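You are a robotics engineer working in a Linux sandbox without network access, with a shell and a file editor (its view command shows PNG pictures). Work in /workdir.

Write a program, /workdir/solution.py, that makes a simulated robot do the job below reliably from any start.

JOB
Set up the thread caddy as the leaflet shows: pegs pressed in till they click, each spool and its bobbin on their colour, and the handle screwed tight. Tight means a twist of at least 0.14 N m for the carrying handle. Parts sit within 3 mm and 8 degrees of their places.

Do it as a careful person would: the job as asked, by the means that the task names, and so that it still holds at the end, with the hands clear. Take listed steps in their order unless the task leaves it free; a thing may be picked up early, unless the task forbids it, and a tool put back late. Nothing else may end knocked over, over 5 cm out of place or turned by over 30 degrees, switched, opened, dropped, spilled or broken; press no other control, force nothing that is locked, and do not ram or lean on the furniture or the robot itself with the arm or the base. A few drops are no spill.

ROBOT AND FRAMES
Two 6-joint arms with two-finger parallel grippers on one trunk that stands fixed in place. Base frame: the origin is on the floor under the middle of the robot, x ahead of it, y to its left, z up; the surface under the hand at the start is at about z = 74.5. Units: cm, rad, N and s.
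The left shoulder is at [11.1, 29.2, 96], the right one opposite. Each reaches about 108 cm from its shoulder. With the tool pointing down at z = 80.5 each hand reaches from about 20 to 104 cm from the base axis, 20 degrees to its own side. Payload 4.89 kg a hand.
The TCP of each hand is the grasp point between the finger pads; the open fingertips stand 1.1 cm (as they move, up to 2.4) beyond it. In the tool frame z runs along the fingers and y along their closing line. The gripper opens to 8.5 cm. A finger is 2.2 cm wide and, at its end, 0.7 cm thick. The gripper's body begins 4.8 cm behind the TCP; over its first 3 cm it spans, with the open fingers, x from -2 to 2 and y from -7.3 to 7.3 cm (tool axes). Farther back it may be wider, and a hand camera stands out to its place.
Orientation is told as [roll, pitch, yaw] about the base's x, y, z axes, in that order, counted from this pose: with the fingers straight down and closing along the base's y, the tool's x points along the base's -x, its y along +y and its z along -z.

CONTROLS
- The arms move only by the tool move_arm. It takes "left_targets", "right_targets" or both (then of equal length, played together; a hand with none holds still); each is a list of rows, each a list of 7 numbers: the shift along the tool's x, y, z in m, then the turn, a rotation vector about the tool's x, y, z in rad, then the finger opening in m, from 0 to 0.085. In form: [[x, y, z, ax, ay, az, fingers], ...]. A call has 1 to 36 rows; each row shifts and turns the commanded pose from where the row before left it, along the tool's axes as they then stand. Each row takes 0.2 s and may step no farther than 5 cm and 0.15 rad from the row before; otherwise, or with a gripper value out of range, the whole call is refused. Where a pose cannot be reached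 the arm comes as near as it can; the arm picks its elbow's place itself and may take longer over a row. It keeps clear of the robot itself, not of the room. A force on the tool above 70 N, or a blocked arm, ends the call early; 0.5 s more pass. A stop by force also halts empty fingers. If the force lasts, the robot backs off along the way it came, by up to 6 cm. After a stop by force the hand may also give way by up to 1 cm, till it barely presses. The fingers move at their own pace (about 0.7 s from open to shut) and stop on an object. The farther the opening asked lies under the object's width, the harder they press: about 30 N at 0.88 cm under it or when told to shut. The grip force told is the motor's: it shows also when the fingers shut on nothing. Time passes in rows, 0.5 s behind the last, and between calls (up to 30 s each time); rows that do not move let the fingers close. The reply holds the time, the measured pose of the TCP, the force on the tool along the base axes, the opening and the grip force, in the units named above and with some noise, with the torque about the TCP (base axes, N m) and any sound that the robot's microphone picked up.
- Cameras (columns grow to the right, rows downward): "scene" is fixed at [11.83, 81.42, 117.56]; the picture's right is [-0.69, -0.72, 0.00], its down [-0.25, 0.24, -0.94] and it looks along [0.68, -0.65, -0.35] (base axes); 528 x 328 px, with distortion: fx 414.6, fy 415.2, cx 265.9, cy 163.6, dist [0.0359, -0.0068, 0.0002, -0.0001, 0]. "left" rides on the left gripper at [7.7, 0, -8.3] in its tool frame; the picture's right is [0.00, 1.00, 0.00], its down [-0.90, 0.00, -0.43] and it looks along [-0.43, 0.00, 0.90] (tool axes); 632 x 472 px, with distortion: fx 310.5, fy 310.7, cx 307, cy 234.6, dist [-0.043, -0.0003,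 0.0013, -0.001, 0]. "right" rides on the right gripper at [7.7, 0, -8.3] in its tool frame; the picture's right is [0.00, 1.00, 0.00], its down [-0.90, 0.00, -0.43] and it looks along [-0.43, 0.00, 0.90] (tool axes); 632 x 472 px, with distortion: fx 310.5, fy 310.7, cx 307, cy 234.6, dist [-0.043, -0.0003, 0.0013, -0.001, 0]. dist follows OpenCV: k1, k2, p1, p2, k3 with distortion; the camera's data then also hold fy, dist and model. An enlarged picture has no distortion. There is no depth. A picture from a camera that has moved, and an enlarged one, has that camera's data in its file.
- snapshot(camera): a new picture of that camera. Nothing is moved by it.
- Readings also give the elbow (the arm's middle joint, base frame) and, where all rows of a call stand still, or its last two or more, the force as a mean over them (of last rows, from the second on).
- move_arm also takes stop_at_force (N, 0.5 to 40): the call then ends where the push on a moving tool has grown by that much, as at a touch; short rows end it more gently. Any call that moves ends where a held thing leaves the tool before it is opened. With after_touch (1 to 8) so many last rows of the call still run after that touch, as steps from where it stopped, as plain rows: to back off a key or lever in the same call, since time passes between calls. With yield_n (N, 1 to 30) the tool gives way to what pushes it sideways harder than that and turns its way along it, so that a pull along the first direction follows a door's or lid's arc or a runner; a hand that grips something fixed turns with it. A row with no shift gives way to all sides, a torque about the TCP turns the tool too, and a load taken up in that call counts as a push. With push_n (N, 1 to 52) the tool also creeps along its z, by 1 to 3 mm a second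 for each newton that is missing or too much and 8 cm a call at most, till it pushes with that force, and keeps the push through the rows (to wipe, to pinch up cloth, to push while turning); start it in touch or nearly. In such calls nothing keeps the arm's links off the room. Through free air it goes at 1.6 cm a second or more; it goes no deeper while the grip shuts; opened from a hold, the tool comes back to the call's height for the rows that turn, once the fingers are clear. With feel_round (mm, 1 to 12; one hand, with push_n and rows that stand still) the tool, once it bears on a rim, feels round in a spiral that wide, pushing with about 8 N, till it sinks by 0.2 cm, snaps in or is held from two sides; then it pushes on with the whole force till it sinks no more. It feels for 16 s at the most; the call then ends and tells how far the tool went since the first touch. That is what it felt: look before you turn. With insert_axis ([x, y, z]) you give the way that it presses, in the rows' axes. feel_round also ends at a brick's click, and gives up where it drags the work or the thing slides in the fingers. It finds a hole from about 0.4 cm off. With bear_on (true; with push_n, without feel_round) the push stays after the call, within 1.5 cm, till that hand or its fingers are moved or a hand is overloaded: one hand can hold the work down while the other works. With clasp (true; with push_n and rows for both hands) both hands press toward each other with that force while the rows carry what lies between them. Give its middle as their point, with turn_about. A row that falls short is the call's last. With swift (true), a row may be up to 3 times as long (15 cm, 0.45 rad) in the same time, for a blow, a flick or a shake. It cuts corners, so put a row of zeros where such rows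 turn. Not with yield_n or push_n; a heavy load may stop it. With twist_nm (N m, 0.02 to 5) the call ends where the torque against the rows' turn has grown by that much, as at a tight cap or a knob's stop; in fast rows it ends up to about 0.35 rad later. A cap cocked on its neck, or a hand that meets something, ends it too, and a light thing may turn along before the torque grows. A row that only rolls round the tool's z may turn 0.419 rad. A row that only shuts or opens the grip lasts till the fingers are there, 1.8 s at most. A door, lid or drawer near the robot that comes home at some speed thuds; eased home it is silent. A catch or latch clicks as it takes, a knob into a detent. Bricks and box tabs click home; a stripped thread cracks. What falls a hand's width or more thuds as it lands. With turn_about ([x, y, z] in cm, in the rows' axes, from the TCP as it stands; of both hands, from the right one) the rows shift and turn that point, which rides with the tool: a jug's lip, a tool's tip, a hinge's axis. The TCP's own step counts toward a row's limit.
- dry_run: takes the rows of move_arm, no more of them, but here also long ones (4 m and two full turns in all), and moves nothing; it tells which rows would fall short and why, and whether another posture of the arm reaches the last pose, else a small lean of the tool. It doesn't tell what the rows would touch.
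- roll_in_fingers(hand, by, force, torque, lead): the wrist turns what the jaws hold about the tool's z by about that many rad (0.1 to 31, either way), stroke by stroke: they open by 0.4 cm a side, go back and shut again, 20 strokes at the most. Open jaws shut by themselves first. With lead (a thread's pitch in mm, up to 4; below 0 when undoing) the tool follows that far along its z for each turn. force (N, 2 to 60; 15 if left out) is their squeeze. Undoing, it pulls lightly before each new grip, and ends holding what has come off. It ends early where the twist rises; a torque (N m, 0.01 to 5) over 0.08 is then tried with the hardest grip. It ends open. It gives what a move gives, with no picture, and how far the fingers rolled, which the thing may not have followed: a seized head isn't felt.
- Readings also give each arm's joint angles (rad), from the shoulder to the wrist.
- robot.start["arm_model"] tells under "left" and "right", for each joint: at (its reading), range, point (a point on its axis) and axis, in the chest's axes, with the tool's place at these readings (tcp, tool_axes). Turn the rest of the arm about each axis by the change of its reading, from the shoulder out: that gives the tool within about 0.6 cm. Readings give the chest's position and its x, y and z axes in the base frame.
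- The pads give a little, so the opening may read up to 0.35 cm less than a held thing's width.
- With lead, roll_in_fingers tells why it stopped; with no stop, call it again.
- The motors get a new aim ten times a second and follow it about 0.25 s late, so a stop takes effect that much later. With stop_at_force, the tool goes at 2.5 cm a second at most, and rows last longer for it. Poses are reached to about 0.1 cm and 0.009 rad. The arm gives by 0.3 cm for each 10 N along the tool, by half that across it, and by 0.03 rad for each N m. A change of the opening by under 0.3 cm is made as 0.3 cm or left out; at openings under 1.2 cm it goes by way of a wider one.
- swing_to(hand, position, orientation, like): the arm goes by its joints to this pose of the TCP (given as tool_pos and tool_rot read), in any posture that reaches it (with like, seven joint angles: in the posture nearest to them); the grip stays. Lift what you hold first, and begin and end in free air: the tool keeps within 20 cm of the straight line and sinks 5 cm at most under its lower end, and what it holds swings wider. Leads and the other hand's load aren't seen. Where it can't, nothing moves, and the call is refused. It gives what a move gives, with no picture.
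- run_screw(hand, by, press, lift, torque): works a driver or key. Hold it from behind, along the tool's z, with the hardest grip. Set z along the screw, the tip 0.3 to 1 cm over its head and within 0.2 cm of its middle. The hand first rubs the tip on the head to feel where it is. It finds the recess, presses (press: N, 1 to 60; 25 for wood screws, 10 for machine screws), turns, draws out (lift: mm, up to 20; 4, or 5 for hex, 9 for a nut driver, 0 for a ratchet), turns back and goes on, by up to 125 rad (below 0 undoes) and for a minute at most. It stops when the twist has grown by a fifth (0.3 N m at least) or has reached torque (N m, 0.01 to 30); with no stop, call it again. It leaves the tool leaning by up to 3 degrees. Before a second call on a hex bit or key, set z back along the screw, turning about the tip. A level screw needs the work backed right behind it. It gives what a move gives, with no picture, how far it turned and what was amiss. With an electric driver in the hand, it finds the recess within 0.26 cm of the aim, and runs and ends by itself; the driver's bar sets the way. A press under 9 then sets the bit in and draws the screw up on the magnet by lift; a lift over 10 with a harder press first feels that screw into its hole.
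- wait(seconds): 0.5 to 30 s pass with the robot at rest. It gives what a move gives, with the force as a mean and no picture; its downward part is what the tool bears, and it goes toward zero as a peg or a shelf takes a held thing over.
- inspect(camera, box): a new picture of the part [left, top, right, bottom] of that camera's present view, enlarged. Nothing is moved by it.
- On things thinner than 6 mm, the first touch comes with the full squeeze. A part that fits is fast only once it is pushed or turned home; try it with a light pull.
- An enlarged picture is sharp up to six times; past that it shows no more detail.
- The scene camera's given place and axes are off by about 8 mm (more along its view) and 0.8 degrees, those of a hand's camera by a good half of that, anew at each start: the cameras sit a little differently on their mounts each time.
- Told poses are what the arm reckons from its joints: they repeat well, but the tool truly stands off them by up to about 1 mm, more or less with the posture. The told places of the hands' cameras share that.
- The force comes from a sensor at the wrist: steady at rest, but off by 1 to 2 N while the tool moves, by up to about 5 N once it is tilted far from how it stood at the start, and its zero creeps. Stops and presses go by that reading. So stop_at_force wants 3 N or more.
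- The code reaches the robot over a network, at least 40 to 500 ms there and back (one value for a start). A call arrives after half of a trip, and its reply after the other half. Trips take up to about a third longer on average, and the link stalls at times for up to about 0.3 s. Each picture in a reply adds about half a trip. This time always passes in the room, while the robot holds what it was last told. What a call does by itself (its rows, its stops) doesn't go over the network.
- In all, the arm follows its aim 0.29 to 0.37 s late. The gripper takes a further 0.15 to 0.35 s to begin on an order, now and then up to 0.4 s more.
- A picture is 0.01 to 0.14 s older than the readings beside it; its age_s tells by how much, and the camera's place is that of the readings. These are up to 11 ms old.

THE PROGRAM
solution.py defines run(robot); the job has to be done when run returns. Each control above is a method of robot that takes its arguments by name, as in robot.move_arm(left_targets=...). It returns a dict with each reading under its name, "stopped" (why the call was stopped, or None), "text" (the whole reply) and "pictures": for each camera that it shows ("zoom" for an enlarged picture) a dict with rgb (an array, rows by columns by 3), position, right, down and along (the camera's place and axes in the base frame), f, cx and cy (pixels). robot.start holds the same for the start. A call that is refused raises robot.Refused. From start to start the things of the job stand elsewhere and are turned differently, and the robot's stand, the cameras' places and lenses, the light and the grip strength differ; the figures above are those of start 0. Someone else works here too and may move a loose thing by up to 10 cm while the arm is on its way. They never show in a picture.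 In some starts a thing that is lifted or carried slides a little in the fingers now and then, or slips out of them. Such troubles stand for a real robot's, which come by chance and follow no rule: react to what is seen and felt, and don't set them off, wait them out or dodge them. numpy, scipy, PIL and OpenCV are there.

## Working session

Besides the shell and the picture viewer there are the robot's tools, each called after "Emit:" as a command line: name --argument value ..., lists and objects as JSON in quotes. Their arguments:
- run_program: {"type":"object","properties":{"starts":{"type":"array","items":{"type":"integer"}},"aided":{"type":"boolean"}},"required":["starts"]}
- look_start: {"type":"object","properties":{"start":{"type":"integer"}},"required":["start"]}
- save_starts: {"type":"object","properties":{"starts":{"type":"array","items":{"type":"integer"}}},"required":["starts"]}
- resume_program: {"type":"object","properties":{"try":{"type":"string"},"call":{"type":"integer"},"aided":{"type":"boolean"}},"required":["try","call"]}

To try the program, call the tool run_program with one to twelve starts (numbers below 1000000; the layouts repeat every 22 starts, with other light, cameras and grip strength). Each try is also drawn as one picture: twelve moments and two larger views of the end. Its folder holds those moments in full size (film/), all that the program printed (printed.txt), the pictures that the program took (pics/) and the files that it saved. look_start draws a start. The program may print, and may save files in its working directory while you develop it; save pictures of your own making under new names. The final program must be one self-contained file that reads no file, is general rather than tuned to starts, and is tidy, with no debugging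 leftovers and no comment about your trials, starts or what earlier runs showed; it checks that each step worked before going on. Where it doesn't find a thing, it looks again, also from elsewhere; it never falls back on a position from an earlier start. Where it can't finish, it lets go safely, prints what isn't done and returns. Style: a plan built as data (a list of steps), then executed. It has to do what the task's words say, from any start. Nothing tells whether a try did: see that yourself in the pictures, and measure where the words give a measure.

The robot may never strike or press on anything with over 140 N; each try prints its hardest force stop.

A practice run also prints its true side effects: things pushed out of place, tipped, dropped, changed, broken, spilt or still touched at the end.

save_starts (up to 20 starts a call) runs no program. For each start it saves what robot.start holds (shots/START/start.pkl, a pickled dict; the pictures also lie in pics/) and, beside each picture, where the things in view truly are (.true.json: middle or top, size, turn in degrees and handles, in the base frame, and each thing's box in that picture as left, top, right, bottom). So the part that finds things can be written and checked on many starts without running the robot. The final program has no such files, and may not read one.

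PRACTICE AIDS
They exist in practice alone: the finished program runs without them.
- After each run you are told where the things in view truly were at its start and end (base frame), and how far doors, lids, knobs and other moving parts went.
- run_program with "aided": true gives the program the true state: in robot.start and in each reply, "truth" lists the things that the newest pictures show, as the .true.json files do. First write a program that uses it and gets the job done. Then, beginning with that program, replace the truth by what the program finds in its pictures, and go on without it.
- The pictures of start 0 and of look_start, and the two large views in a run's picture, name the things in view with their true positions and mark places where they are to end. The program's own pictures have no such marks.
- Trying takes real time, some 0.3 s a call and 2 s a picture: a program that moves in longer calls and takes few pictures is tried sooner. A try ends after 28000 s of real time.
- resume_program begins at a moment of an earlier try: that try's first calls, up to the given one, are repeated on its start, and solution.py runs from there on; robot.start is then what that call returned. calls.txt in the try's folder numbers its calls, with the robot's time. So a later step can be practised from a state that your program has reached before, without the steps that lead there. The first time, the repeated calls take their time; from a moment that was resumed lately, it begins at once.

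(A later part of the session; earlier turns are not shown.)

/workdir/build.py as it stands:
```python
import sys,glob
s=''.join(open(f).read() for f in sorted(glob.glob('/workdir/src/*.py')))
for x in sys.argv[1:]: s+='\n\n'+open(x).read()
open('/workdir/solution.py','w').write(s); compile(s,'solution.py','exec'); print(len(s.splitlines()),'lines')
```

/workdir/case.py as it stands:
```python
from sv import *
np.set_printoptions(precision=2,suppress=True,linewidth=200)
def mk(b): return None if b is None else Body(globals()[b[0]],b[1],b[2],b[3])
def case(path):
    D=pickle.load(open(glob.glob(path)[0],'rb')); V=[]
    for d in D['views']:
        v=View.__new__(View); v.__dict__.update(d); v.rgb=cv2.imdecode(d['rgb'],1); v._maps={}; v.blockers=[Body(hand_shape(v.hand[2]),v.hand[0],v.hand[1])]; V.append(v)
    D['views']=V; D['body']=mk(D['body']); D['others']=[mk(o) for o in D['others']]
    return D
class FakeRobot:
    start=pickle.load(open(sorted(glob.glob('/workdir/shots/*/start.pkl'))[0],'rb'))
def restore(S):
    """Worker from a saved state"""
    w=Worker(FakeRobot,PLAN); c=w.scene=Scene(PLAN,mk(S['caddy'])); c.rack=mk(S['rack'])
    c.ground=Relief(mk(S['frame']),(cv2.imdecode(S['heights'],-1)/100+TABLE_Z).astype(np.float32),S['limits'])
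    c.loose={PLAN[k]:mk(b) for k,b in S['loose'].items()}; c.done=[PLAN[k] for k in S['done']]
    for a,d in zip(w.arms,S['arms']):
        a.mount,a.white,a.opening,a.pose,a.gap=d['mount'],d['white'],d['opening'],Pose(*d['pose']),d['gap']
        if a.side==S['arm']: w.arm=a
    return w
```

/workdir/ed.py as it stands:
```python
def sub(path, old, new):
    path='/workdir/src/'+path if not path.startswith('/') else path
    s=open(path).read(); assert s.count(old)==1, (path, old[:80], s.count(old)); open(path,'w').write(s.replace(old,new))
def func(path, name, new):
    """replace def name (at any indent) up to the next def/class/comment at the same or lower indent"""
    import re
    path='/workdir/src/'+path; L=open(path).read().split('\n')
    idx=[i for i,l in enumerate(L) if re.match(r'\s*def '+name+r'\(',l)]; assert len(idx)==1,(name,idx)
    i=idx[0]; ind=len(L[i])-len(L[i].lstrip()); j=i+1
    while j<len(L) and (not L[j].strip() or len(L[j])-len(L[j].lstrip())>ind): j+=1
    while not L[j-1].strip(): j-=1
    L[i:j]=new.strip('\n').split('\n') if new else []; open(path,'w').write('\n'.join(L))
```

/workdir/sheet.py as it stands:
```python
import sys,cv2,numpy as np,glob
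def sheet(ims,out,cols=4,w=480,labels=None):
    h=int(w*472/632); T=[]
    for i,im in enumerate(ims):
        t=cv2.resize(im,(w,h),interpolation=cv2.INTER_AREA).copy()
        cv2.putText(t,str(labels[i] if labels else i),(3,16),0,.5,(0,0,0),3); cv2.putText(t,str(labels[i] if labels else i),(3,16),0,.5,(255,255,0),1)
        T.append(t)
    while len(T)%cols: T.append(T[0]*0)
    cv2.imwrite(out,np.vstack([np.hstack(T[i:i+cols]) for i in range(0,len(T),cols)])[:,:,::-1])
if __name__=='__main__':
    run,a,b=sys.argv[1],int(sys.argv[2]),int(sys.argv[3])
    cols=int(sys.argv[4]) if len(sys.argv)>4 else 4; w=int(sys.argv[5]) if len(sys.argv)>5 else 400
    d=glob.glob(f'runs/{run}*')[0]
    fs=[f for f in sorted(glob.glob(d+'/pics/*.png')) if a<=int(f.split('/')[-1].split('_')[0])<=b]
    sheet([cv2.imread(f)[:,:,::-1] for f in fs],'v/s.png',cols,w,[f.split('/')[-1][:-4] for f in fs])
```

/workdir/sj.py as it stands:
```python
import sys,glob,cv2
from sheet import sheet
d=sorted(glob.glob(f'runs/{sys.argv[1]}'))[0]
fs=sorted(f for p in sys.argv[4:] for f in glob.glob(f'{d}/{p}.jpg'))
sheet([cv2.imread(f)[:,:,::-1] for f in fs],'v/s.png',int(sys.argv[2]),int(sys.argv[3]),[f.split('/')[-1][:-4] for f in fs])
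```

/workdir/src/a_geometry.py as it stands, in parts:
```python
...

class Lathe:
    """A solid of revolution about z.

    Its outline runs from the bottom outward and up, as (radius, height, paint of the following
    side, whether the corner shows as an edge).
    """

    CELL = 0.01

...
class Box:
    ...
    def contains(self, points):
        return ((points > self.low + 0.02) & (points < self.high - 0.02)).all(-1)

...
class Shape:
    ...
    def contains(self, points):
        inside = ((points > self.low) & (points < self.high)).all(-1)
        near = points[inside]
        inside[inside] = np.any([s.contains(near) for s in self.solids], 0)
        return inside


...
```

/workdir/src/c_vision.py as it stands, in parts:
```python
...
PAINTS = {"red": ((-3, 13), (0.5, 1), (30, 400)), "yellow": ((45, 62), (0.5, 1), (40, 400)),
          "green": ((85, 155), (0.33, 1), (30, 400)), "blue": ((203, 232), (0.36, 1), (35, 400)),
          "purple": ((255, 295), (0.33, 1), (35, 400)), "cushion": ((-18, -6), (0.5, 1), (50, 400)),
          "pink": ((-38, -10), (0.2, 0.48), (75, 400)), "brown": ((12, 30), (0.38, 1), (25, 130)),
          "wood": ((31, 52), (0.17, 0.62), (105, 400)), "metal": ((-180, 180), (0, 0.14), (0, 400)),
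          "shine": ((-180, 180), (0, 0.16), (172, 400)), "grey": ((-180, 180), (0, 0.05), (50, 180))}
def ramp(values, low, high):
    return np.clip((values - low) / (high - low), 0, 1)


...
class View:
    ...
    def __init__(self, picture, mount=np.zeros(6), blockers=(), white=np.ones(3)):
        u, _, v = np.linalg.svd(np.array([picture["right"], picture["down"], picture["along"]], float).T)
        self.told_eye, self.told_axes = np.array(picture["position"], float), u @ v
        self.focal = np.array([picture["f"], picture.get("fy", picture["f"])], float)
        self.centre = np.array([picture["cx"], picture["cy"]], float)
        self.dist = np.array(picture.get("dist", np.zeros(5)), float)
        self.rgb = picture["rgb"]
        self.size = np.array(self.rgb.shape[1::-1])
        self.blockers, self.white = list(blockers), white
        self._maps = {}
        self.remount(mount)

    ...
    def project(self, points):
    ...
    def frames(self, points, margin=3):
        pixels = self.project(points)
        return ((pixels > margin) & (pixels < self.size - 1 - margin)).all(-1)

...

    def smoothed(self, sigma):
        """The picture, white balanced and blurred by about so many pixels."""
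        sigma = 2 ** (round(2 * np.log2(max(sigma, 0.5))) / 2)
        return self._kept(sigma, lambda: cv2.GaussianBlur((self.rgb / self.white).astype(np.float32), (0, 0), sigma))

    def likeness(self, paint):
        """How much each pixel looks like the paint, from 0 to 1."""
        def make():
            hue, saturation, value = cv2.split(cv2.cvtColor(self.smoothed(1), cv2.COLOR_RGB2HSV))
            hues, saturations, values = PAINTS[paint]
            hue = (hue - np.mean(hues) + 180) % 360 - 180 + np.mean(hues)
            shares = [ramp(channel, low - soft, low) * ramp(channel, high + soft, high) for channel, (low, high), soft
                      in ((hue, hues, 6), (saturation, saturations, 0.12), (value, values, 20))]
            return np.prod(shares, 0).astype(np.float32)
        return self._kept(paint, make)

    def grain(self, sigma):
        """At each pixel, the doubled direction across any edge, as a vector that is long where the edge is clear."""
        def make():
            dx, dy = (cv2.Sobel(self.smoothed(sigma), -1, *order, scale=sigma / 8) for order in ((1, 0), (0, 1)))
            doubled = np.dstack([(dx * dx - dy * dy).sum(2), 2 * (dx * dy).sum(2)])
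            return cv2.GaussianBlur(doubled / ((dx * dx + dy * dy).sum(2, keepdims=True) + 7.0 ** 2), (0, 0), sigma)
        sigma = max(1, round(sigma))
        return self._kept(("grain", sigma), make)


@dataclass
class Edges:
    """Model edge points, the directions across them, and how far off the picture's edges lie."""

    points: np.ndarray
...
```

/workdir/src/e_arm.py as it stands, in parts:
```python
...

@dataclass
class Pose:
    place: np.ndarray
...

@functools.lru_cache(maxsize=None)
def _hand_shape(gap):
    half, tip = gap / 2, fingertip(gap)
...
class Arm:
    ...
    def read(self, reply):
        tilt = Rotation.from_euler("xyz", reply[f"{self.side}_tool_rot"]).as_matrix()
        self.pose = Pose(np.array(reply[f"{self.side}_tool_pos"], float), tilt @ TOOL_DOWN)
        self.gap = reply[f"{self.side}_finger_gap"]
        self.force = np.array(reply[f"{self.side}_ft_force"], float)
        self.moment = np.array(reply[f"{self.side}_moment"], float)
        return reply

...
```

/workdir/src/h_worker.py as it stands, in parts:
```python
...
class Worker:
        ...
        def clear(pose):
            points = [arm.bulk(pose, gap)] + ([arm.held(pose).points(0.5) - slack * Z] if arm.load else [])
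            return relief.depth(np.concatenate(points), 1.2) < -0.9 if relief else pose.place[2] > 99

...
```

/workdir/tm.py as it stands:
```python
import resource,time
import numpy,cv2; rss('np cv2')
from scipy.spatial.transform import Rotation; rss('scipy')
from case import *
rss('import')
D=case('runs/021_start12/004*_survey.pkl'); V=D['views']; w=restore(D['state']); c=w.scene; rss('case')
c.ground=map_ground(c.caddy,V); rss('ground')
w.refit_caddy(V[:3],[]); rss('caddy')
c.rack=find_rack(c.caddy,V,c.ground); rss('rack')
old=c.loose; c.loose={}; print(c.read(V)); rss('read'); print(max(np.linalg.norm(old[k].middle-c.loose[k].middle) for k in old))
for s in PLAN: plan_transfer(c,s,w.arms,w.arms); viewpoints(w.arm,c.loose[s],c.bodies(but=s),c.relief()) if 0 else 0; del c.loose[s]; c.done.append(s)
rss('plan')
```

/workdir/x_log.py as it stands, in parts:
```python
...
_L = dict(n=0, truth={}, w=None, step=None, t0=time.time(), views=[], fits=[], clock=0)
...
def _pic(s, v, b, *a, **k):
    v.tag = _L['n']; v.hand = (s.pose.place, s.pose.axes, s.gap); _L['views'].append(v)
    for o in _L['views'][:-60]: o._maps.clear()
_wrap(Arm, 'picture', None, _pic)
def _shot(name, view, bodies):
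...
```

```bash
cd /workdir && export OMP_NUM_THREADS=1 OPENBLAS_NUM_THREADS=1 && python - <<'E'
from ed import *
sub('c_vision.py','        self._maps = {}\n','')
func('c_vision.py','_kept','')
s=open('src/c_vision.py').read()
a=s.index('    def smoothed(self'); b=s.index('@dataclass\nclass Edges')
s=s[:a].rstrip('\n')+'\n\n'+'''    def smoothed(self, sigma):
        """The picture, white balanced and blurred by about so many pixels."""
        return self._smoothed(2 ** (round(2 * np.log2(max(sigma, 0.5))) / 2))

    @functools.lru_cache(maxsize=10)
    def _smoothed(self, sigma):
        return cv2.GaussianBlur(self.rgb * (1 / self.white).astype(np.float32), (0, 0), sigma)

    @functools.lru_cache(maxsize=24)
    def likeness(self, paint):
        """How much each pixel looks like the paint, from 0 to 1."""
        hue, saturation, value = cv2.split(cv2.cvtColor(self.smoothed(1), cv2.COLOR_RGB2HSV))
        hues, saturations, values = PAINTS[paint]
        hue[hue > sum(hues) / 2 + 180] -= 360
        shares = [ramp(channel, low - soft, low) * ramp(channel, high + soft, high) for channel, (low, high), soft
                  in ((hue, hues, 6), (saturation, saturations, 0.12), (value, values, 20))]
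        return shares[0] * shares[1] * shares[2]

    def grain(self, sigma):
        """At each pixel, the doubled direction across any edge, as a vector that is long where the edge is clear."""
        return self._grain(max(1, round(sigma)))

    @functools.lru_cache(maxsize=8)
    def _grain(self, sigma):
        dx, dy = (cv2.Sobel(self.smoothed(sigma), -1, *order, scale=sigma / 8) for order in ((1, 0), (0, 1)))
        xx, yy, xy = ((a * b) @ np.ones(3, np.float32) for a, b in ((dx, dx), (dy, dy), (dx, dy)))
        return cv2.GaussianBlur(np.dstack([xx - yy, 2 * xy]) / (xx + yy + 7.0 ** 2)[..., None], (0, 0), sigma)


'''+s[b:]
open('src/c_vision.py','w').write(s)
sub('e_arm.py','@functools.lru_cache(maxsize=None)\ndef _hand_shape','@functools.lru_cache(maxsize=24)\ndef _hand_shape')
sub('/workdir/x_log.py',"    for o in _L['views'][:-60]: o._maps.clear()\n","    if len(_L['views']) > 50: _L['views'][-51] = None\n")
sub('/workdir/case.py'," v._maps={};","")
E
cat sv.py; python build.py && python tm.py
```

```text
from dev import *
def load(s):
    D=pickle.load(open(f'/workdir/data/survey{s}.pkl','rb'))
    out={'truth':D['truth'],'start':D['start']}
    for side in('right','left'):
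        d=D[side]
        for k in('cal','tiles'):
            L=[]
            for dd,p,R in d[k]:
                v=View.__new__(View); v.__dict__.update(dd); v._maps={}; v.blockers=[Body(hand_shape(8.5),p,R)]; v.remount(d['mount']); L.append(v)
            out[side+'_'+k]=L
        w=np.median([guess_white(v.rgb) for v in out[side+'_cal']],0)
        for v in out[side+'_cal']+out[side+'_tiles']: v.white=w
        out[side+'_caddy']=Body(CADDY,*d['caddy'])
    return out
def grid(ims,cols,w=None):
    if w: ims=[cv2.resize(i,(w,int(i.shape[0]*w/i.shape[1])),interpolation=cv2.INTER_AREA) for i in ims]
    ims=list(ims)+[np.zeros_like(ims[0])]*(-len(ims)%cols)
    return np.vstack([np.hstack(ims[i:i+cols]) for i in range(0,len(ims),cols)])
def save(im,name='v/s.png'): cv2.imwrite(name,np.ascontiguousarray(im[...,::-1]))
if __name__=='__main__':
    S=load(int(sys.argv[1]))
    L,R=S['left_tiles'],S['right_tiles']
    save(grid([v.rgb for v in(L[3],L[0],R[0],R[3],L[2],L[1],R[1],R[2])],4,500))
1828 lines
np cv2 peak 42 now 43 shared 26 cpu 0.1
scipy peak 77 now 77 shared 41 cpu 0.2
import peak 90 now 90 shared 43 cpu 0.2
case peak 112 now 109 shared 46 cpu 0.3
ground peak 271 now 215 shared 49 cpu 1.0
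caddy peak 271 now 215 shared 49 cpu 1.2
rack peak 271 now 230 shared 49 cpu 2.5
[]
read peak 271 now 238 shared 50 cpu 23.7
0.029083439575639608
plan peak 287 now 231 shared 50 cpu 27.6
```

```bash
cd /workdir && export OMP_NUM_THREADS=1 OPENBLAS_NUM_THREADS=1 && python -m cProfile -s tottime tm.py | head -40
```

```text
np cv2 peak 45 now 45 shared 26 cpu 0.1
scipy peak 80 now 80 shared 41 cpu 0.4
import peak 93 now 93 shared 44 cpu 0.4
case peak 115 now 112 shared 47 cpu 0.5
ground peak 274 now 218 shared 49 cpu 1.2
caddy peak 274 now 218 shared 49 cpu 1.4
rack peak 274 now 233 shared 49 cpu 2.8
[]
read peak 274 now 244 shared 50 cpu 27.1
0.029083439575639608
plan peak 290 now 236 shared 50 cpu 32.9
         13087580 function calls (13072832 primitive calls) in 32.688 seconds

   Ordered by: internal time

   ncalls  tottime  percall  cumtime  percall filename:lineno(function)
   455191    6.465    0.000    6.465    0.000 {method 'reduce' of 'numpy.ufunc' objects}
    16373    3.256    0.000    3.767    0.000 built:365(project)
   109578    2.886    0.000    6.592    0.000 built:128(contains)
     3084    2.285    0.001   13.467    0.004 built:215(hidden)
    13501    1.918    0.000   10.719    0.001 built:169(contains)
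    17979    1.049    0.000    1.054    0.000 built:200(to_local)
    90184    0.958    0.000    1.338    0.000 _index_tricks_impl.py:344(__getitem__)
      484    0.762    0.002    1.374    0.003 built:399(_smoothed)
      602    0.739    0.001    0.739    0.001 {GaussianBlur}
     2352    0.700    0.000    2.610    0.001 built:85(edges)
    47189    0.528    0.000    1.728    0.000 numeric.py:1556(cross)
   205051    0.523    0.000    0.972    0.000 _linalg.py:2623(norm)
   322994    0.513    0.000    0.797    0.000 numeric.py:1420(normalize_axis_tuple)
      523    0.371    0.001    2.470    0.005 built:517(edge_match)
   155555    0.367    0.000    1.086    0.000 built:27(unit)
     7070    0.365    0.000    0.365    0.000 {remap}
    55130    0.364    0.000    0.375    0.000 built:197(to_base)
   104792    0.356    0.000    0.379    0.000 _methods.py:98(_clip)
    12537    0.356    0.000    0.438    0.000 built:74(contains)
   157940    0.344    0.000    1.275    0.000 numeric.py:1482(moveaxis)
     1460    0.305    0.000    0.746    0.001 built:639(room)
    13669    0.285    0.000    1.931    0.000 built:958(posture)
      421    0.218    0.001    6.837    0.016 built:506(paint_match)
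     1773    0.204    0.000    1.703    0.001 built:434(match_edges)
```

```bash
cd /workdir && grep -n "== handle" -A60 runs/021_start12/log.txt | cut -c1-220; grep -n "== red spool" -A30 runs/021_start12/log.txt | cut -c1-200
```

```text
236:1229s == handle call 487 real 3874
237-1245s  look l moved [ 0.    0.01 -0.02]  e 0.84
238-1250s  there e 0.88 [-0.01  0.   -0.  ]
239-1255s  there e 0.87 [-0.   -0.    0.03]
240-1260s  fetched l>up[5.1 h0.2 p1.7/0.6 q3.2/0.9] lean 0.94 gap 1.27
241-1265s  load 500 shift(tool) [ 0.02  0.04 -0.01] turn [-0.001, 0.001] sup 0.80 
242-1272s    call 502 move {'stop_a': 3.5} z 80.63 F [ 3.8 -0.3  2.8] Mz 0.09 gap 1.27 TOUCH 
243-1287s  look l moved [ 0.04  0.01 -0.05]  e 0.84
244-1292s  there e 0.83 [-0.01  0.01  0.  ]
245-1297s  there e 0.85 [0.02 0.01 0.01]
246-1303s  fetched l[0.0 h0.0 p0.0/0.0 q0.0/0.0] lean 0.00 gap 3.36
247-1306s  load 517 shift(tool) [-0.    0.02 -0.01] turn [-0.0, -0.003] sup 0.80 
248-1306s  caddy [ 0.02 -0.03  0.  ] yaw 0.001 sup 0.80
249-1310s  load 519 shift(tool) [-0.02 -0.02 -0.04] turn [0.001, 0.001] sup 0.81 
250-1310s  caddy [ 0.02 -0.    0.  ] yaw -0.001 sup 0.81
251-1316s    call 521 move {'stop_a': 7} z 87.59 F [-0.2 -0.4  2.7] Mz -0.01 gap 3.36 TOUCH 
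252-1318s  seated, off [-0.03 -0.01  0.46]
253-1350s    call 523 roll {'hand': 'left', 'by': 6.283185307179586, 'torque': 0.12, 'lead': 1.1} z 87.51 F [ 0.4 -0.3  2.4] Mz -0.04 gap 4.87  fingers rolled: 6.283 / strokes: 4
254-1383s    call 525 roll {'hand': 'left', 'by': 6.283185307179586, 'torque': 0.12, 'lead': 1.1} z 87.35 F [ 0.7 -0.5  1.7] Mz -0.01 gap 4.87  fingers rolled: 6.283 / strokes: 4
255-1416s    call 527 roll {'hand': 'left', 'by': 6.283185307179586, 'torque': 0.12, 'lead': 1.1} z 87.28 F [ 0.  -0.5  2.4] Mz 0.0 gap 4.87  fingers rolled: 6.283 / strokes: 4
256-1458s    call 529 roll {'hand': 'left', 'by': 6.283185307179586, 'torque': 0.12, 'lead': 1.1} z 87.24 F [ 0.3 -0.1  3.1] Mz -0.01 gap 4.87 the twist at the wrist rose to the torque asked for fingers rolled: 5.777 / s
257-1495s  done 
75:449s == red spool call 180 real 1835
76-465s  look l moved [-0.01  0.02 -0.  ] err[0.01 0.09 0.  ] tilt 0.0/0 e 0.76
77-470s  there e 0.89 [-0.02 -0.02  0.05]
78-475s TROUBLE in still_there call 189 it has been moved
79-523s  caddy [ 0.05 -0.01  0.  ] yaw -0.000 sup 0.83
80-523s survey 16 pics 
81-546s  look l moved [-0.04  0.01  0.  ] err[-0.05  0.08  0.  ] tilt 0.0/0 e 0.80
82-550s  there e 0.94 [-0.02 -0.04  0.04]
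83-556s  there e 0.89 [-0.02 -0.04  0.07]
84-561s  fetched l[0.1 h0.0 p0.1/0.0 q0.0/0.0] lean 0.00 gap 3.17
85-567s  load 229 shift(tool) [ 0.01  0.05 -0.08] turn [0.002, -0.0] sup 0.90 err[ 0.07 -0.05  0.02] tilt 0.4/0
86-567s  caddy [ 0.01 -0.07 -0.  ] yaw 0.002 sup 0.90
87-570s  load 231 shift(tool) [ 0.01 -0.05  0.01] turn [-0.002, -0.001] sup 0.86 err[ 0.07  0.04 -0.01] tilt 0.3/0
88-570s  caddy [-0.  0.  0.] yaw 0.000 sup 0.87
89-588s    call 234 move {'stop_a': 7} z 83.35 F [-0.2  0.2  3. ] Mz -0.02 gap 3.17 TOUCH 
90-589s  seated, off [-0.01  0.01  0.02]
91-594s  done err[-0.04 -0.05  0.03] tilt 0.0/0
92-594s == yellow spool call 238 real 2078
93-603s  look l moved [-0.06  0.02 -0.  ] err[0.03 0.03 0.  ] tilt 0.0/0 e 0.79
94-608s  there e 0.94 [0.01 0.   0.05]
95-614s  there e 0.89 [ 0.02 -0.01  0.04]
96-619s  fetched l[0.0 h0.0 p0.0/0.0 q0.0/0.0] lean 0.00 gap 3.17
97-623s  load 250 shift(tool) [-0.02  0.02 -0.04] turn [0.001, 0.0] sup 0.88 err[0.03 0.05 0.  ] tilt 0.2/0
98-623s  caddy [-0.01  0.04 -0.  ] yaw 0.000 sup 0.94
99-626s  load 252 shift(tool) [ 0.03  0.   -0.04] turn [0.001, 0.0] sup 0.86 err[0.03 0.04 0.02] tilt 0.2/0
100-626s  caddy [-0.03  0.   -0.  ] yaw -0.000 sup 0.93
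101-644s    call 255 move {'stop_a': 7} z 83.36 F [-0.1 -0.7  2.2] Mz -0.01 gap 3.17 TOUCH 
102-646s  seated, off [0.09 0.03 0.06]
103-650s  done err[-0.06  0.01  0.03] tilt 0.0/0
104-650s == green spool call 259 real 2213
105-661s  look l moved [-0.03 -0.01  0.02] err[-0.01  0.    0.07] tilt 15.0/15 e 0.87
```

```bash
cd /workdir && export OMP_NUM_THREADS=1 OPENBLAS_NUM_THREADS=1 && python - <<'E'
from ed import *
sub('a_geometry.py','class Lathe:','''def within(points, low, high):
    inside = (points > low) & (points < high)
    return functools.reduce(np.logical_and, np.moveaxis(inside, -1, 0))


class Lathe:''')
sub('a_geometry.py','return ((points > self.low + 0.02) & (points < self.high - 0.02)).all(-1)','return within(points, self.low + 0.02, self.high - 0.02)')
sub('a_geometry.py','inside = ((points > self.low) & (points < self.high)).all(-1)','inside = within(points, self.low, self.high)')
sub('c_vision.py','''        pixels = self.project(points)
        return ((pixels > margin) & (pixels < self.size - 1 - margin)).all(-1)''','''        return within(self.project(points), margin, self.size - 1 - margin)''')
E
python tm.py; python sj.py 021_start12 3 500 '018*' '022*look'; ls runs/021_start12 | grep -v -E '^[0-9]{4}_|state'
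```

```text
np cv2 peak 42 now 43 shared 26 cpu 0.1
scipy peak 77 now 77 shared 41 cpu 0.2
import peak 90 now 90 shared 44 cpu 0.3
case peak 112 now 109 shared 47 cpu 0.3
ground peak 276 now 221 shared 49 cpu 1.0
caddy peak 276 now 221 shared 49 cpu 1.2
rack peak 276 now 239 shared 49 cpu 2.4
[]
read peak 276 now 240 shared 50 cpu 21.5
0.029083439575639608
plan peak 290 now 234 shared 50 cpu 25.4
calls.txt
film
film.png
log.txt
pics
printed.txt
solution.py
```

View /workdir/v/s.png

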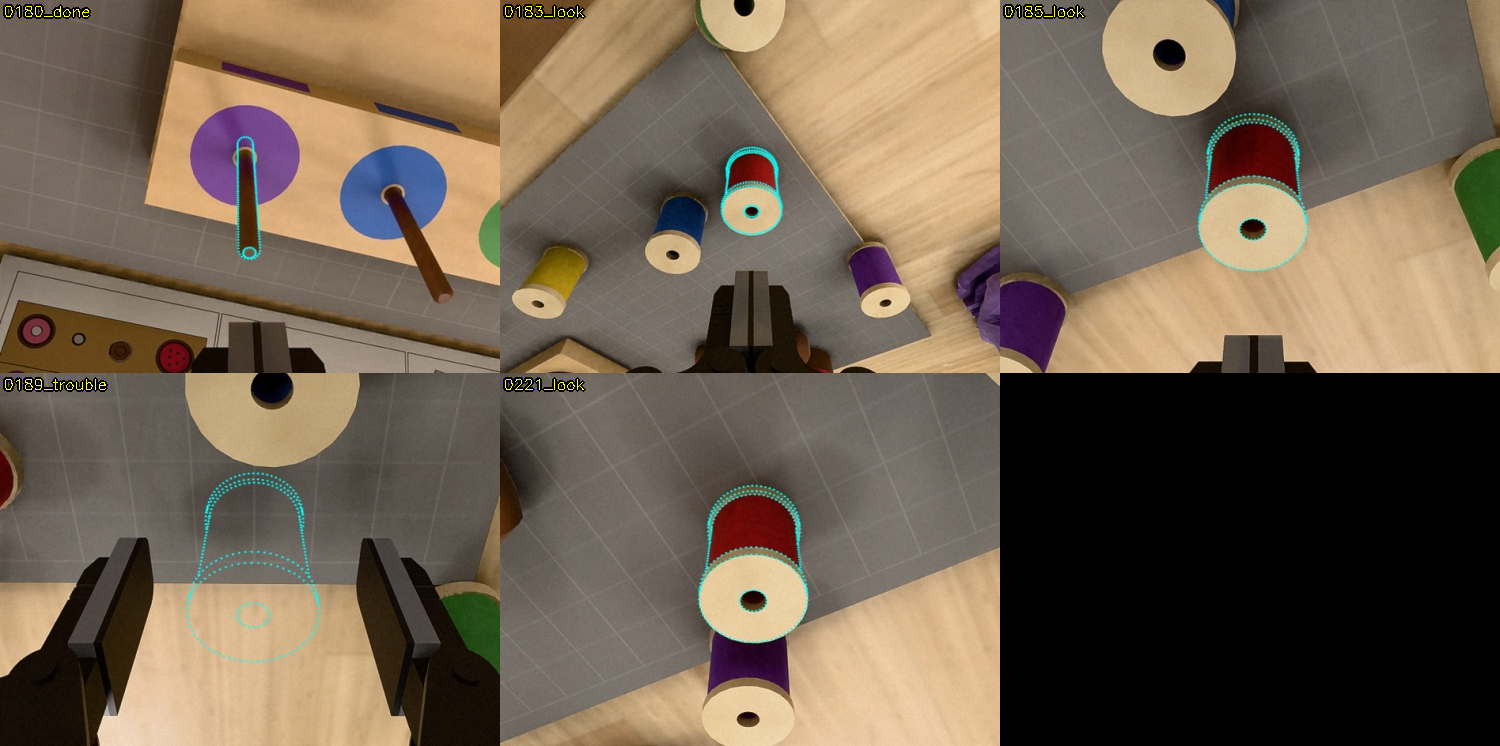

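Emit:
run_program --starts '[22,45,47,52,38,42,43,46]'

```text
start 22: the program ran to its end; ended at 1596 s after 755 calls; force stops 0; side effects: none; picture: runs/022_start22/film.png
truly, at the start (base frame, cm): red spool middle [65.6, 53.8, 77.4], turned -105.0 degrees; red bobbin middle [59.4, -19.9, 75.1], turned -117.0 degrees; yellow spool middle [60.0, 54.2, 77.4], turned 124.0 degrees; yellow bobbin middle [62.2, -12.4, 75.8], turned 118.0 degrees; green spool middle [71.4, 51.2, 77.4], turned 126.0 degrees; green bobbin middle [81.9, -25.2, 75.8], turned -22.0 degrees; blue spool middle [75.4, 31.3, 77.4], turned -14.0 degrees; blue bobbin middle [66.3, -24.1, 75.8], turned -115.0 degrees; purple spool middle [68.2, 31.7, 77.4], turned 20.0 degrees; purple bobbin middle [75.6, -11.8, 75.8], turned 33.0 degrees; pincushion middle [87.6, 50.8, 77.2], turned 143.0 degrees; thimble middle [89.6, -7.6, 76.4], turned -127.0 degrees; tape measure middle [87.4, -15.2, 76.3], turned 137.0 degrees; spool peg middle [62.6, 20.5, 79.4], turned -85.0 degrees; spool peg middle [63.0, 16.0, 79.4], turned -85.0 degrees; spool peg middle [63.3, 11.5, 79.4], turned -85.0 degrees
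truly, at the end (base frame, cm): red spool middle [81.6, 24.6, 81.2], turned -152.0 degrees; yellow spool middle [82.1, 18.8, 81.2], turned 71.0 degrees; yellow bobbin middle [82.0, 18.9, 84.0], turned 103.0 degrees; green spool middle [82.5, 13.0, 81.2], turned 80.0 degrees; green bobbin middle [82.5, 13.1, 84.0], turned 28.0 degrees; blue spool middle [83.0, 7.3, 81.2], turned -63.0 degrees; blue bobbin middle [82.9, 7.3, 84.0], turned -123.0 degrees; purple spool middle [83.5, 1.6, 81.2], turned -18.0 degrees; purple bobbin middle [83.5, 1.5, 84.0], turned -4.0 degrees; pincushion middle [73.3, 22.9, 79.2], turned 129.0 degrees; thimble middle [74.6, 7.8, 78.4], turned -82.0 degrees; tape measure middle [75.1, 1.4, 78.3], turned 167.0 degrees; spool peg middle [81.6, 24.7, 81.5], turned -10.0 degrees; spool peg middle [82.1, 18.9, 81.5], turned -42.0 degrees; spool peg middle [82.5, 13.1, 81.6], turned -40.0 degrees; spool peg middle [83.0, 7.3, 81.5], turned -40.0 degrees
The blue spool: it has been moved.
The thimble: it does not sit right.
The thimble: it is not where it was.
The thimble: no place to look from.
The thimble: no place to look from.
The thimble: no place to look from.
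The thimble: no place to look from.
The thimble: no place to look from.
Stopping: gave up on the thimble.
Not done: thimble.
done 18 real 4790 cpu 127

start 45: the program ran to its end; ended at 1326 s after 569 calls; force stops 0; side effects: none; picture: runs/022_start45/film.png
truly, at the start (base frame, cm): red spool middle [71.6, 47.4, 77.4], turned -164.0 degrees; red bobbin middle [60.7, 2.2, 75.8], turned 71.0 degrees; yellow spool middle [62.5, 26.8, 77.4], turned 86.0 degrees; yellow bobbin middle [85.8, -26.6, 75.8], turned 61.0 degrees; green spool middle [57.7, 50.7, 76.0], turned -164.0 degrees; green bobbin middle [70.4, -34.3, 75.8], turned 45.0 degrees; blue spool middle [64.9, 50.8, 77.0], turned 115.0 degrees; blue bobbin middle [75.2, -34.4, 75.8], turned 136.0 degrees; purple spool middle [73.5, 31.9, 77.4], turned -42.0 degrees; purple bobbin middle [89.3, -9.1, 75.8], turned 2.0 degrees; pincushion middle [82.8, 36.4, 77.2], turned 38.0 degrees; thimble middle [93.5, -14.7, 76.4], turned -167.0 degrees; tape measure middle [92.9, -20.0, 76.3], turned -153.0 degrees; spool peg middle [63.5, 14.1, 79.4], turned -80.0 degrees; spool peg middle [64.4, 9.6, 79.4], turned -80.0 degrees; spool peg middle [65.2, 5.2, 79.4], turned -80.0 degrees
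truly, at the end (base frame, cm): red spool middle [82.0, 20.2, 81.2], turned 151.0 degrees; red bobbin middle [82.0, 20.1, 84.0], turned 63.0 degrees; yellow spool middle [83.1, 14.3, 81.2], turned 40.0 degrees; yellow bobbin middle [83.1, 14.4, 84.0], turned 47.0 degrees; green spool middle [84.1, 8.7, 81.2], turned 123.0 degrees; green bobbin middle [84.1, 8.6, 84.0], turned 59.0 degrees; blue spool middle [85.2, 3.0, 81.2], turned 3.0 degrees; blue bobbin middle [85.2, 2.9, 84.0], turned 151.0 degrees; purple spool middle [86.2, -2.8, 81.2], turned -87.0 degrees; purple bobbin middle [86.2, -2.8, 84.0], turned -72.0 degrees; pincushion middle [74.0, 17.5, 79.2], turned 23.0 degrees; thimble middle [76.8, 2.7, 78.4], turned 162.0 degrees; tape measure middle [77.9, -3.6, 78.3], turned -153.0 degrees; spool peg middle [82.1, 20.1, 81.5], turned -5.0 degrees; spool peg middle [83.1, 14.4, 81.5], turned -21.0 degrees; spool peg middle [84.2, 8.7, 81.5], turned -35.0 degrees
The caddy is set up.
done 19 real 4164 cpu 76

start 47: the program ran to its end; ended at 1266 s after 577 calls; force stops 0; side effects: none; picture: runs/022_start47/film.png
truly, at the start (base frame, cm): red spool middle [61.0, 42.5, 77.4], turned 85.0 degrees; red bobbin middle [66.5, -10.9, 75.8], turned 163.0 degrees; yellow spool middle [70.2, 46.9, 77.0], turned -124.0 degrees; yellow bobbin middle [86.7, -36.6, 75.8], turned -118.0 degrees; green spool middle [77.0, 25.4, 77.4], turned -80.0 degrees; green bobbin middle [63.6, -20.2, 75.5], turned -45.0 degrees; blue spool middle [69.3, 38.9, 77.4], turned -8.0 degrees; blue bobbin middle [64.8, -0.8, 75.8], turned -29.0 degrees; purple spool middle [76.4, 41.1, 77.4], turned 96.0 degrees; purple bobbin middle [93.5, -19.2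, 75.8], turned 42.0 degrees; pincushion middle [83.1, 41.2, 77.2], turned 169.0 degrees; thimble middle [81.3, -18.0, 76.4], turned 154.0 degrees; tape measure middle [88.0, -29.6, 76.3], turned -96.0 degrees; spool peg middle [67.3, 10.6, 79.4], turned -86.0 degrees; spool peg middle [67.6, 6.1, 79.4], turned -86.0 degrees; spool peg middle [67.9, 1.7, 79.4], turned -86.0 degrees
truly, at the end (base frame, cm): red spool middle [86.3, 14.5, 81.2], turned 40.0 degrees; red bobbin middle [86.2, 14.7, 84.0], turned -91.0 degrees; yellow spool middle [86.8, 8.9, 81.2], turned 132.0 degrees; yellow bobbin middle [86.7, 8.9, 84.0], turned 3.0 degrees; green spool middle [87.1, 3.2, 81.2], turned -125.0 degrees; green bobbin middle [87.1, 3.1, 84.0], turned 115.0 degrees; blue spool middle [87.5, -2.6, 81.2], turned -54.0 degrees; blue bobbin middle [87.6, -2.7, 84.0], turned -148.0 degrees; purple spool middle [88.1, -8.5, 81.2], turned 126.0 degrees; purple bobbin middle [88.0, -8.4, 84.0], turned 57.0 degrees; pincushion middle [78.0, 12.9, 79.2], turned 154.0 degrees; thimble middle [79.1, -2.2, 78.4], turned 169.0 degrees; tape measure middle [79.6, -8.5, 78.3], turned -96.0 degrees; spool peg middle [86.3, 14.6, 81.6], turned -11.0 degrees; spool peg middle [86.7, 8.9, 81.5], turned -41.0 degrees; spool peg middle [87.2, 3.1, 81.5], turned -41.0 degrees
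The caddy is set up.
done 19 real 3951 cpu 142

start 52: the program ran to its end; ended at 1149 s after 540 calls; force stops 0; side effects: none; picture: runs/022_start52/film.png
truly, at the start (base frame, cm): red spool middle [52.6, 9.6, 77.4], turned -46.0 degrees; red bobbin middle [58.5, -38.2, 75.8], turned 179.0 degrees; yellow spool middle [73.2, 23.8, 77.4], turned -111.0 degrees; yellow bobbin middle [46.5, -19.0, 75.8], turned -151.0 degrees; green spool middle [66.6, 11.2, 77.4], turned -24.0 degrees; green bobbin middle [45.1, -25.3, 75.8], turned 153.0 degrees; blue spool middle [77.8, 30.8, 77.4], turned -133.0 degrees; blue bobbin middle [50.5, -27.4, 75.8], turned -102.0 degrees; purple spool middle [60.6, 38.7, 76.0], turned -8.0 degrees; purple bobbin middle [55.1, -30.8, 75.8], turned 20.0 degrees; pincushion middle [87.4, 12.6, 77.0], turned -21.0 degrees; thimble middle [69.9, -32.2, 76.4], turned -32.0 degrees; tape measure middle [70.6, -44.0, 76.3], turned 98.0 degrees; spool peg middle [55.0, 1.3, 79.4], turned -102.0 degrees; spool peg middle [54.1, -3.1, 79.4], turned -102.0 degrees; spool peg middle [53.2, -7.5, 79.4], turned -102.0 degrees
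truly, at the end (base frame, cm): red spool middle [74.5, 0.0, 81.2], turned -89.0 degrees; red bobbin middle [74.4, -0.1, 84.0], turned -150.0 degrees; yellow spool middle [73.3, -5.7, 81.2], turned -157.0 degrees; yellow bobbin middle [73.2, -5.7, 84.0], turned -121.0 degrees; green spool middle [72.1, -11.2, 81.2], turned -80.0 degrees; green bobbin middle [72.1, -11.4, 84.0], turned 176.0 degrees; blue spool middle [71.0, -17.0, 81.2], turned -170.0 degrees; blue bobbin middle [70.8, -17.0, 84.0], turned -87.0 degrees; purple spool middle [69.7, -22.6, 81.2], turned -169.0 degrees; purple bobbin middle [69.7, -22.8, 84.0], turned 25.0 degrees; pincushion middle [65.9, 0.7, 79.2], turned -2.0 degrees; thimble middle [63.0, -14.1, 78.4], turned -91.0 degrees; tape measure middle [61.6, -20.4, 78.3], turned 128.0 degrees; spool peg middle [74.5, 0.0, 81.5], turned -162.0 degrees; spool peg middle [73.3, -5.7, 81.5], turned -117.0 degrees; spool peg middle [72.1, -11.3, 81.5], turned -147.0 degrees
The caddy is set up.
done 19 real 3908 cpu 84

start 38: the program ran to its end; ended at 626 s after 357 calls; force stops 0; side effects: none; picture: runs/022_start38/film.png
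truly, at the start (base frame, cm): red spool middle [66.9, 57.7, 76.0], turned -4.0 degrees; red bobbin middle [61.2, -23.3, 75.8], turned 45.0 degrees; yellow spool middle [54.9, 57.0, 76.0], turned 8.0 degrees; yellow bobbin middle [69.2, -24.5, 75.8], turned -138.0 degrees; green spool middle [51.8, 25.8, 77.4], turned -114.0 degrees; green bobbin middle [54.2, -22.3, 75.8], turned -108.0 degrees; blue spool middle [56.2, 33.0, 77.4], turned 130.0 degrees; blue bobbin middle [49.8, -16.2, 75.5], turned 20.0 degrees; purple spool middle [66.9, 35.5, 77.4], turned -178.0 degrees; purple bobbin middle [80.4, -0.7, 75.8], turned 102.0 degrees; pincushion middle [79.2, 52.0, 77.2], turned 44.0 degrees; thimble middle [76.0, -11.7, 76.4], turned -143.0 degrees; tape measure middle [81.3, -22.0, 76.3], turned 152.0 degrees; spool peg middle [54.5, 20.1, 79.4], turned -89.0 degrees; spool peg middle [54.7, 15.6, 79.4], turned -89.0 degrees; spool peg middle [54.8, 11.1, 79.4], turned -89.0 degrees
truly, at the end (base frame, cm): red spool middle [66.9, 57.7, 76.0], turned -4.0 degrees; red bobbin middle [61.2, -23.3, 75.8], turned 45.0 degrees; yellow spool middle [54.9, 57.0, 76.0], turned 8.0 degrees; yellow bobbin middle [69.2, -24.5, 75.8], turned -138.0 degrees; green spool middle [51.8, 25.8, 77.4], turned -114.0 degrees; green bobbin middle [54.2, -22.3, 75.8], turned -108.0 degrees; blue spool middle [56.2, 33.0, 77.4], turned 130.0 degrees; blue bobbin middle [49.8, -16.2, 75.5], turned 20.0 degrees; purple spool middle [66.9, 35.5, 77.4], turned -178.0 degrees; purple bobbin middle [80.4, -0.7, 75.8], turned 102.0 degrees; pincushion middle [79.2, 52.0, 77.2], turned 44.0 degrees; thimble middle [76.0, -11.7, 76.4], turned -143.0 degrees; tape measure middle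 [81.4, -22.0, 76.3], turned 152.0 degrees; spool peg middle [73.8, 23.2, 81.5], turned 1.0 degrees; spool peg middle [73.9, 17.4, 81.5], turned -43.0 degrees; spool peg middle [71.5, 12.4, 79.3], turned 91.0 degrees
The peg of the green hole: it has slipped out of the fingers.
The peg of the purple hole: no place to look from.
The peg of the purple hole: it is not where it was.
The peg of the purple hole: no place to look from.
The peg of the purple hole: it is not where it was.
The peg of the purple hole: no place to look from.
The peg of the purple hole: it is not where it was.
The peg of the purple hole: no place to look from.
Stopping: gave up on the peg of the purple hole.
Not done: peg of the purple hole, red spool, yellow spool, green spool, blue spool, purple spool, red bobbin, yellow bobbin, green bobbin, blue bobbin, purple bobbin, pincushion, thimble, tape measure, handle.
done 4 real 1499 cpu 119

start 42: the program ran to its end; ended at 542 s after 284 calls; force stops 0; side effects: none; picture: runs/022_start42/film.png
truly, at the start (base frame, cm): red spool middle [60.8, 29.1, 77.4], turned 70.0 degrees; red bobbin middle [65.4, -28.7, 75.8], turned -155.0 degrees; yellow spool middle [46.3, 52.0, 76.0], turned -3.0 degrees; yellow bobbin middle [60.5, -28.8, 75.8], turned 136.0 degrees; green spool middle [61.3, 44.5, 77.4], turned 135.0 degrees; green bobbin middle [70.2, -29.0, 75.8], turned 2.0 degrees; blue spool middle [51.5, 23.8, 77.4], turned -68.0 degrees; blue bobbin middle [55.9, -6.8, 75.8], turned -47.0 degrees; purple spool middle [62.7, 54.8, 76.7], turned -97.0 degrees; purple bobbin middle [73.7, -11.8, 75.8], turned 63.0 degrees; pincushion middle [70.2, 35.3, 77.2], turned -178.0 degrees; thimble middle [82.2, -15.7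, 76.4], turned -120.0 degrees; tape measure middle [81.6, -23.7, 76.3], turned 128.0 degrees; spool peg middle [54.5, 14.4, 79.4], turned -86.0 degrees; spool peg middle [54.8, 9.9, 79.4], turned -86.0 degrees; spool peg middle [55.1, 5.4, 79.4], turned -86.0 degrees
truly, at the end (base frame, cm): red spool middle [60.8, 29.1, 77.4], turned 70.0 degrees; yellow bobbin middle [60.5, -28.8, 75.8], turned 136.0 degrees; green spool middle [61.3, 44.5, 77.4], turned 135.0 degrees; blue spool middle [51.5, 23.8, 77.4], turned -68.0 degrees; blue bobbin middle [55.9, -6.8, 75.8], turned -47.0 degrees; purple spool middle [62.7, 54.8, 76.7], turned -97.0 degrees; purple bobbin middle [84.0, -30.2, 75.8], turned 82.0 degrees; pincushion middle [70.2, 35.3, 77.2], turned -178.0 degrees; thimble middle [89.1, -18.8, 75.7], turned -64.0 degrees; tape measure middle [87.2, -27.3, 75.9], turned 158.0 degrees; spool peg middle [61.4, -14.0, 81.7], turned 44.0 degrees; spool peg middle [66.4, -17.0, 81.9], turned 3.0 degrees; spool peg middle [55.1, 5.4, 79.4], turned -86.0 degrees; spool peg middle [55.4, 0.9, 79.4], turned -86.0 degrees; spool peg middle [55.7, -3.5, 79.4], turned -86.0 degrees; carrying handle middle [72.1, 49.6, 76.5], turned 135.0 degrees
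The peg of the yellow hole: it is not where it was.
The peg of the yellow hole: it is not where it was.
The peg of the yellow hole: the caddy is not where it was.
The peg of the yellow hole: the caddy is not where it was.
The peg of the yellow hole: the caddy is not where it was.
The peg of the yellow hole: the caddy is not where it was.
The peg of the yellow hole: the caddy is not where it was.
Stopping: gave up on the peg of the yellow hole.
Not done: peg of the yellow hole, peg of the green hole, peg of the blue hole, peg of the purple hole, red spool, yellow spool, green spool, blue spool, purple spool, red bobbin, yellow bobbin, green bobbin, blue bobbin, purple bobbin, pincushion, thimble, tape measure, handle.
done 1 real 1598 cpu 174

start 43: the program ran to its end; ended at 1470 s after 788 calls; force stops 0; side effects: none; picture: runs/022_start43/film.png
truly, at the start (base frame, cm): red spool middle [42.4, 58.5, 77.4], turned 38.0 degrees; red bobbin middle [48.5, -4.7, 75.8], turned -145.0 degrees; yellow spool middle [42.3, 49.5, 77.4], turned -46.0 degrees; yellow bobbin middle [45.3, 7.6, 75.5], turned -87.0 degrees; green spool middle [52.9, 49.3, 77.4], turned 154.0 degrees; green bobbin middle [72.1, -16.4, 75.8], turned -31.0 degrees; blue spool middle [51.8, 59.6, 77.4], turned 45.0 degrees; blue bobbin middle [51.7, -18.9, 75.8], turned 112.0 degrees; purple spool middle [56.0, 55.0, 77.4], turned 9.0 degrees; purple bobbin middle [63.0, 0.5, 75.8], turned -53.0 degrees; pincushion middle [68.1, 55.7, 77.2], turned -56.0 degrees; thimble middle [73.5, -1.8, 76.4], turned -68.0 degrees; tape measure middle [74.3, -7.4, 76.3], turned -121.0 degrees; spool peg middle [48.3, 25.3, 79.4], turned -80.0 degrees; spool peg middle [49.1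, 20.8, 79.4], turned -80.0 degrees; spool peg middle [49.8, 16.4, 79.4], turned -80.0 degrees
truly, at the end (base frame, cm): red spool middle [66.8, 31.2, 81.2], turned -13.0 degrees; yellow spool middle [67.8, 25.4, 81.2], turned -106.0 degrees; yellow bobbin middle [67.7, 25.4, 84.0], turned -118.0 degrees; green spool middle [68.8, 19.7, 81.2], turned 110.0 degrees; blue spool middle [69.7, 14.0, 81.2], turned -91.0 degrees; purple spool middle [70.8, 8.2, 81.2], turned -85.0 degrees; purple bobbin middle [70.7, 8.2, 84.0], turned 4.0 degrees; pincushion middle [58.9, 28.6, 79.2], turned -70.0 degrees; thimble middle [61.4, 13.8, 78.4], turned -12.0 degrees; tape measure middle [74.3, -7.4, 76.3], turned -121.0 degrees; spool peg middle [66.9, 31.1, 81.5], turned -4.0 degrees; spool peg middle [67.8, 25.4, 81.5], turned -35.0 degrees; spool peg middle [68.9, 19.7, 81.5], turned -22.0 degrees; spool peg middle [69.8, 14.0, 81.5], turned -66.0 degrees; spool peg middle [70.8, 8.3, 81.6], turned -125.0 degrees; carrying handle middle [67.8, 42.2, 76.8], turned -86.0 degrees
The purple spool: it has slipped out of the fingers.
The thimble: it has slipped out of the fingers.
The thimble: it is not where it was.
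The thimble: it is not to be seen.
The thimble: it is not where it was.
The thimble: it is not to be seen.
The thimble: the fingers did not get it.
The thimble: it is not to be seen.
Stopping: gave up on the thimble.
Not done: thimble, tape measure, handle.
done 16 real 3978 cpu 436

start 46: the program ran to its end; ended at 1987 s after 939 calls; force stops 0; side effects: none; picture: runs/022_start46/film.png
truly, at the start (base frame, cm): red spool middle [44.3, 28.1, 77.4], turned -172.0 degrees; red bobbin middle [62.7, -27.4, 75.8], turned 100.0 degrees; yellow spool middle [47.7, 43.0, 77.4], turned -144.0 degrees; yellow bobbin middle [49.3, -32.5, 75.8], turned 1.0 degrees; green spool middle [62.3, 44.7, 77.4], turned 3.0 degrees; green bobbin middle [55.8, -36.8, 75.8], turned 105.0 degrees; blue spool middle [46.2, 6.5, 77.4], turned 150.0 degrees; blue bobbin middle [62.8, -36.8, 75.8], turned 129.0 degrees; purple spool middle [49.9, 30.9, 77.4], turned -129.0 degrees; purple bobbin middle [57.1, -14.3, 75.8], turned 4.0 degrees; pincushion middle [72.3, 26.7, 77.2], turned 48.0 degrees; thimble middle [73.3, -17.2, 76.4], turned 48.0 degrees; tape measure middle [72.8, -32.0, 76.3], turned -14.0 degrees; spool peg middle [49.8, 11.8, 79.4], turned -87.0 degrees; spool peg middle [50.0, 7.3, 79.4], turned -87.0 degrees; spool peg middle [50.2, 2.9, 79.4], turned -87.0 degrees
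truly, at the end (base frame, cm): red spool middle [44.3, 28.1, 77.4], turned -172.0 degrees; red bobbin middle [62.7, -27.4, 75.8], turned 100.0 degrees; yellow spool middle [47.6, 43.0, 77.4], turned -144.0 degrees; yellow bobbin middle [49.3, -32.5, 75.8], turned 1.0 degrees; green spool middle [62.3, 44.7, 77.4], turned 3.0 degrees; green bobbin middle [55.8, -36.8, 75.8], turned 105.0 degrees; blue spool middle [46.2, 6.5, 77.4], turned 150.0 degrees; blue bobbin middle [62.8, -36.8, 75.8], turned 129.0 degrees; purple spool middle [49.9, 30.9, 77.4], turned -129.0 degrees; purple bobbin middle [57.1, -14.3, 75.8], turned 4.0 degrees; pincushion middle [72.3, 26.7, 77.2], turned 48.0 degrees; thimble middle [73.3, -17.2, 76.4], turned 48.0 degrees; tape measure middle [72.8, -32.0, 76.3], turned -14.0 degrees; spool peg middle [69.0, 15.3, 81.5], turned -147.0 degrees; spool peg middle [69.2, 9.5, 81.5], turned -66.0 degrees; spool peg middle [58.8, 30.4, 75.5], turned -147.0 degrees
The peg of the yellow hole: it is not where it was.
The peg of the yellow hole: it is not in the fingers as it should be.
The peg of the yellow hole: it does not go onto its seat.
The peg of the yellow hole: it does not go onto its seat.
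The peg of the yellow hole: it does not click in.
The peg of the yellow hole: it is not where it was.
The peg of the green hole: it has slipped out of the fingers.
The peg of the green hole: it has slipped out of the fingers.
The peg of the green hole: there is no way to take it.
The peg of the green hole: it has slipped out of the fingers.
The peg of the green hole: it does not come any nearer to its seat.
The peg of the green hole: it has slipped out of the fingers.
The peg of the green hole: it does not come any nearer to its seat.
Stopping: gave up on the peg of the green hole.
Not done: peg of the green hole, peg of the blue hole, peg of the purple hole, red spool, yellow spool, green spool, blue spool, purple spool, red bobbin, yellow bobbin, green bobbin, blue bobbin, purple bobbin, pincushion, thimble, tape measure, handle.
done 2 real 5054 cpu 320
```

```bash
cd /workdir; sed -n '10p;30p;60p' /tmp/mem.log; tail -1 runs/022_start45/log.txt; grep -n "== thimble" -A16 runs/022_start22/log.txt | cut -c1-200 | head -50; python sj.py 022_start22 2 800 '*review'
```

```text
23:35:24 2347 1.12 303:python3.13 294:python3.13 292:python3.13 291:python3.13 
23:55:24 1987 0.40 319:python3.13 318:python3.13 317:python3.13 316:python3.13 
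00:25:25 2009 0.62 336:python3.13 322:python3.13 320:python3.13 319:python3.13 
1326s {'move': 3086, 'snap': 12, 'insp': 217, 'roll': 722} rss 341
219:947s == thimble call 459 real 2632
220-961s  look r moved [-0.01 -0.01 -0.  ]  e 0.86
221-965s  there e 0.93 [-0.02  0.01  0.07]
222-970s  there e 0.88 [-0.06  0.01  0.08]
223-974s  fetched r[0.3 h0.0 p0.3/0.0 q0.0/0.0] lean 0.00 gap 1.89
224-977s  load 472 shift(tool) [ 0.07  0.01 -0.01] turn [0.0, -0.002] sup 0.77 
225-977s  caddy [-0.06  0.   -0.  ] yaw -0.001 sup 0.69
226-979s  load 474 shift(tool) [-0.04 -0.01 -0.05] turn [-0.001, 0.001] sup 0.77 
227-979s  caddy [0.03 0.   0.  ] yaw 0.001 sup 0.71
228-986s    call 476 move {'stop_a': 7} z 79.99 F [ 0.8 -0.4  1. ] Mz 0.03 gap 1.89 TOUCH 
229-988s  seated, off [ 0.01 -0.05  0.06]
230-991s  done 
231-991s == tape measure call 480 real 2750
232-999s  look r moved [-0.12 -0.01  0.  ]  e 0.69
233-1003s  there e 0.90 [ 0.03 -0.04  0.1 ]
234-1008s  there e 0.93 [ 0.01 -0.04  0.13]
235-1013s  fetched r[0.0 h0.0 p0.0/0.0 q0.0/0.0] lean 0.00 gap 4.35
--
267:1284s == thimble call 568 real 4118
268-1301s  look l moved [  1.65 -11.79   3.07]  e 0.75
269-1301s  look l moved [ 21.31 -14.65   0.53]  e 0.75
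270-1301s TROUBLE in confirm call 577 it does not sit right
271-1334s  caddy [0.02 0.02 0.  ] yaw 0.001 sup 0.74
272-1334s survey 16 pics 
273-1355s TROUBLE in look call 608 it is not where it was
274-1389s  caddy [-0.01  0.02  0.  ] yaw 0.001 sup 0.80
275-1389s survey 16 pics 
276-1389s TROUBLE in look call 634 no place to look from
277-1427s  caddy [ 0.03 -0.01  0.  ] yaw 0.000 sup 0.77
278-1427s survey 16 pics 
279-1442s  look l moved [-0.07  0.46  0.4 ]  e 0.59
280-1448s TROUBLE in look call 664 no place to look from
281-1480s  caddy [ 0.   -0.01  0.  ] yaw 0.001 sup 0.67
282-1480s survey 16 pics 
283-1491s  look l moved [-0.05 -0.35  0.1 ]  e 0.56
```

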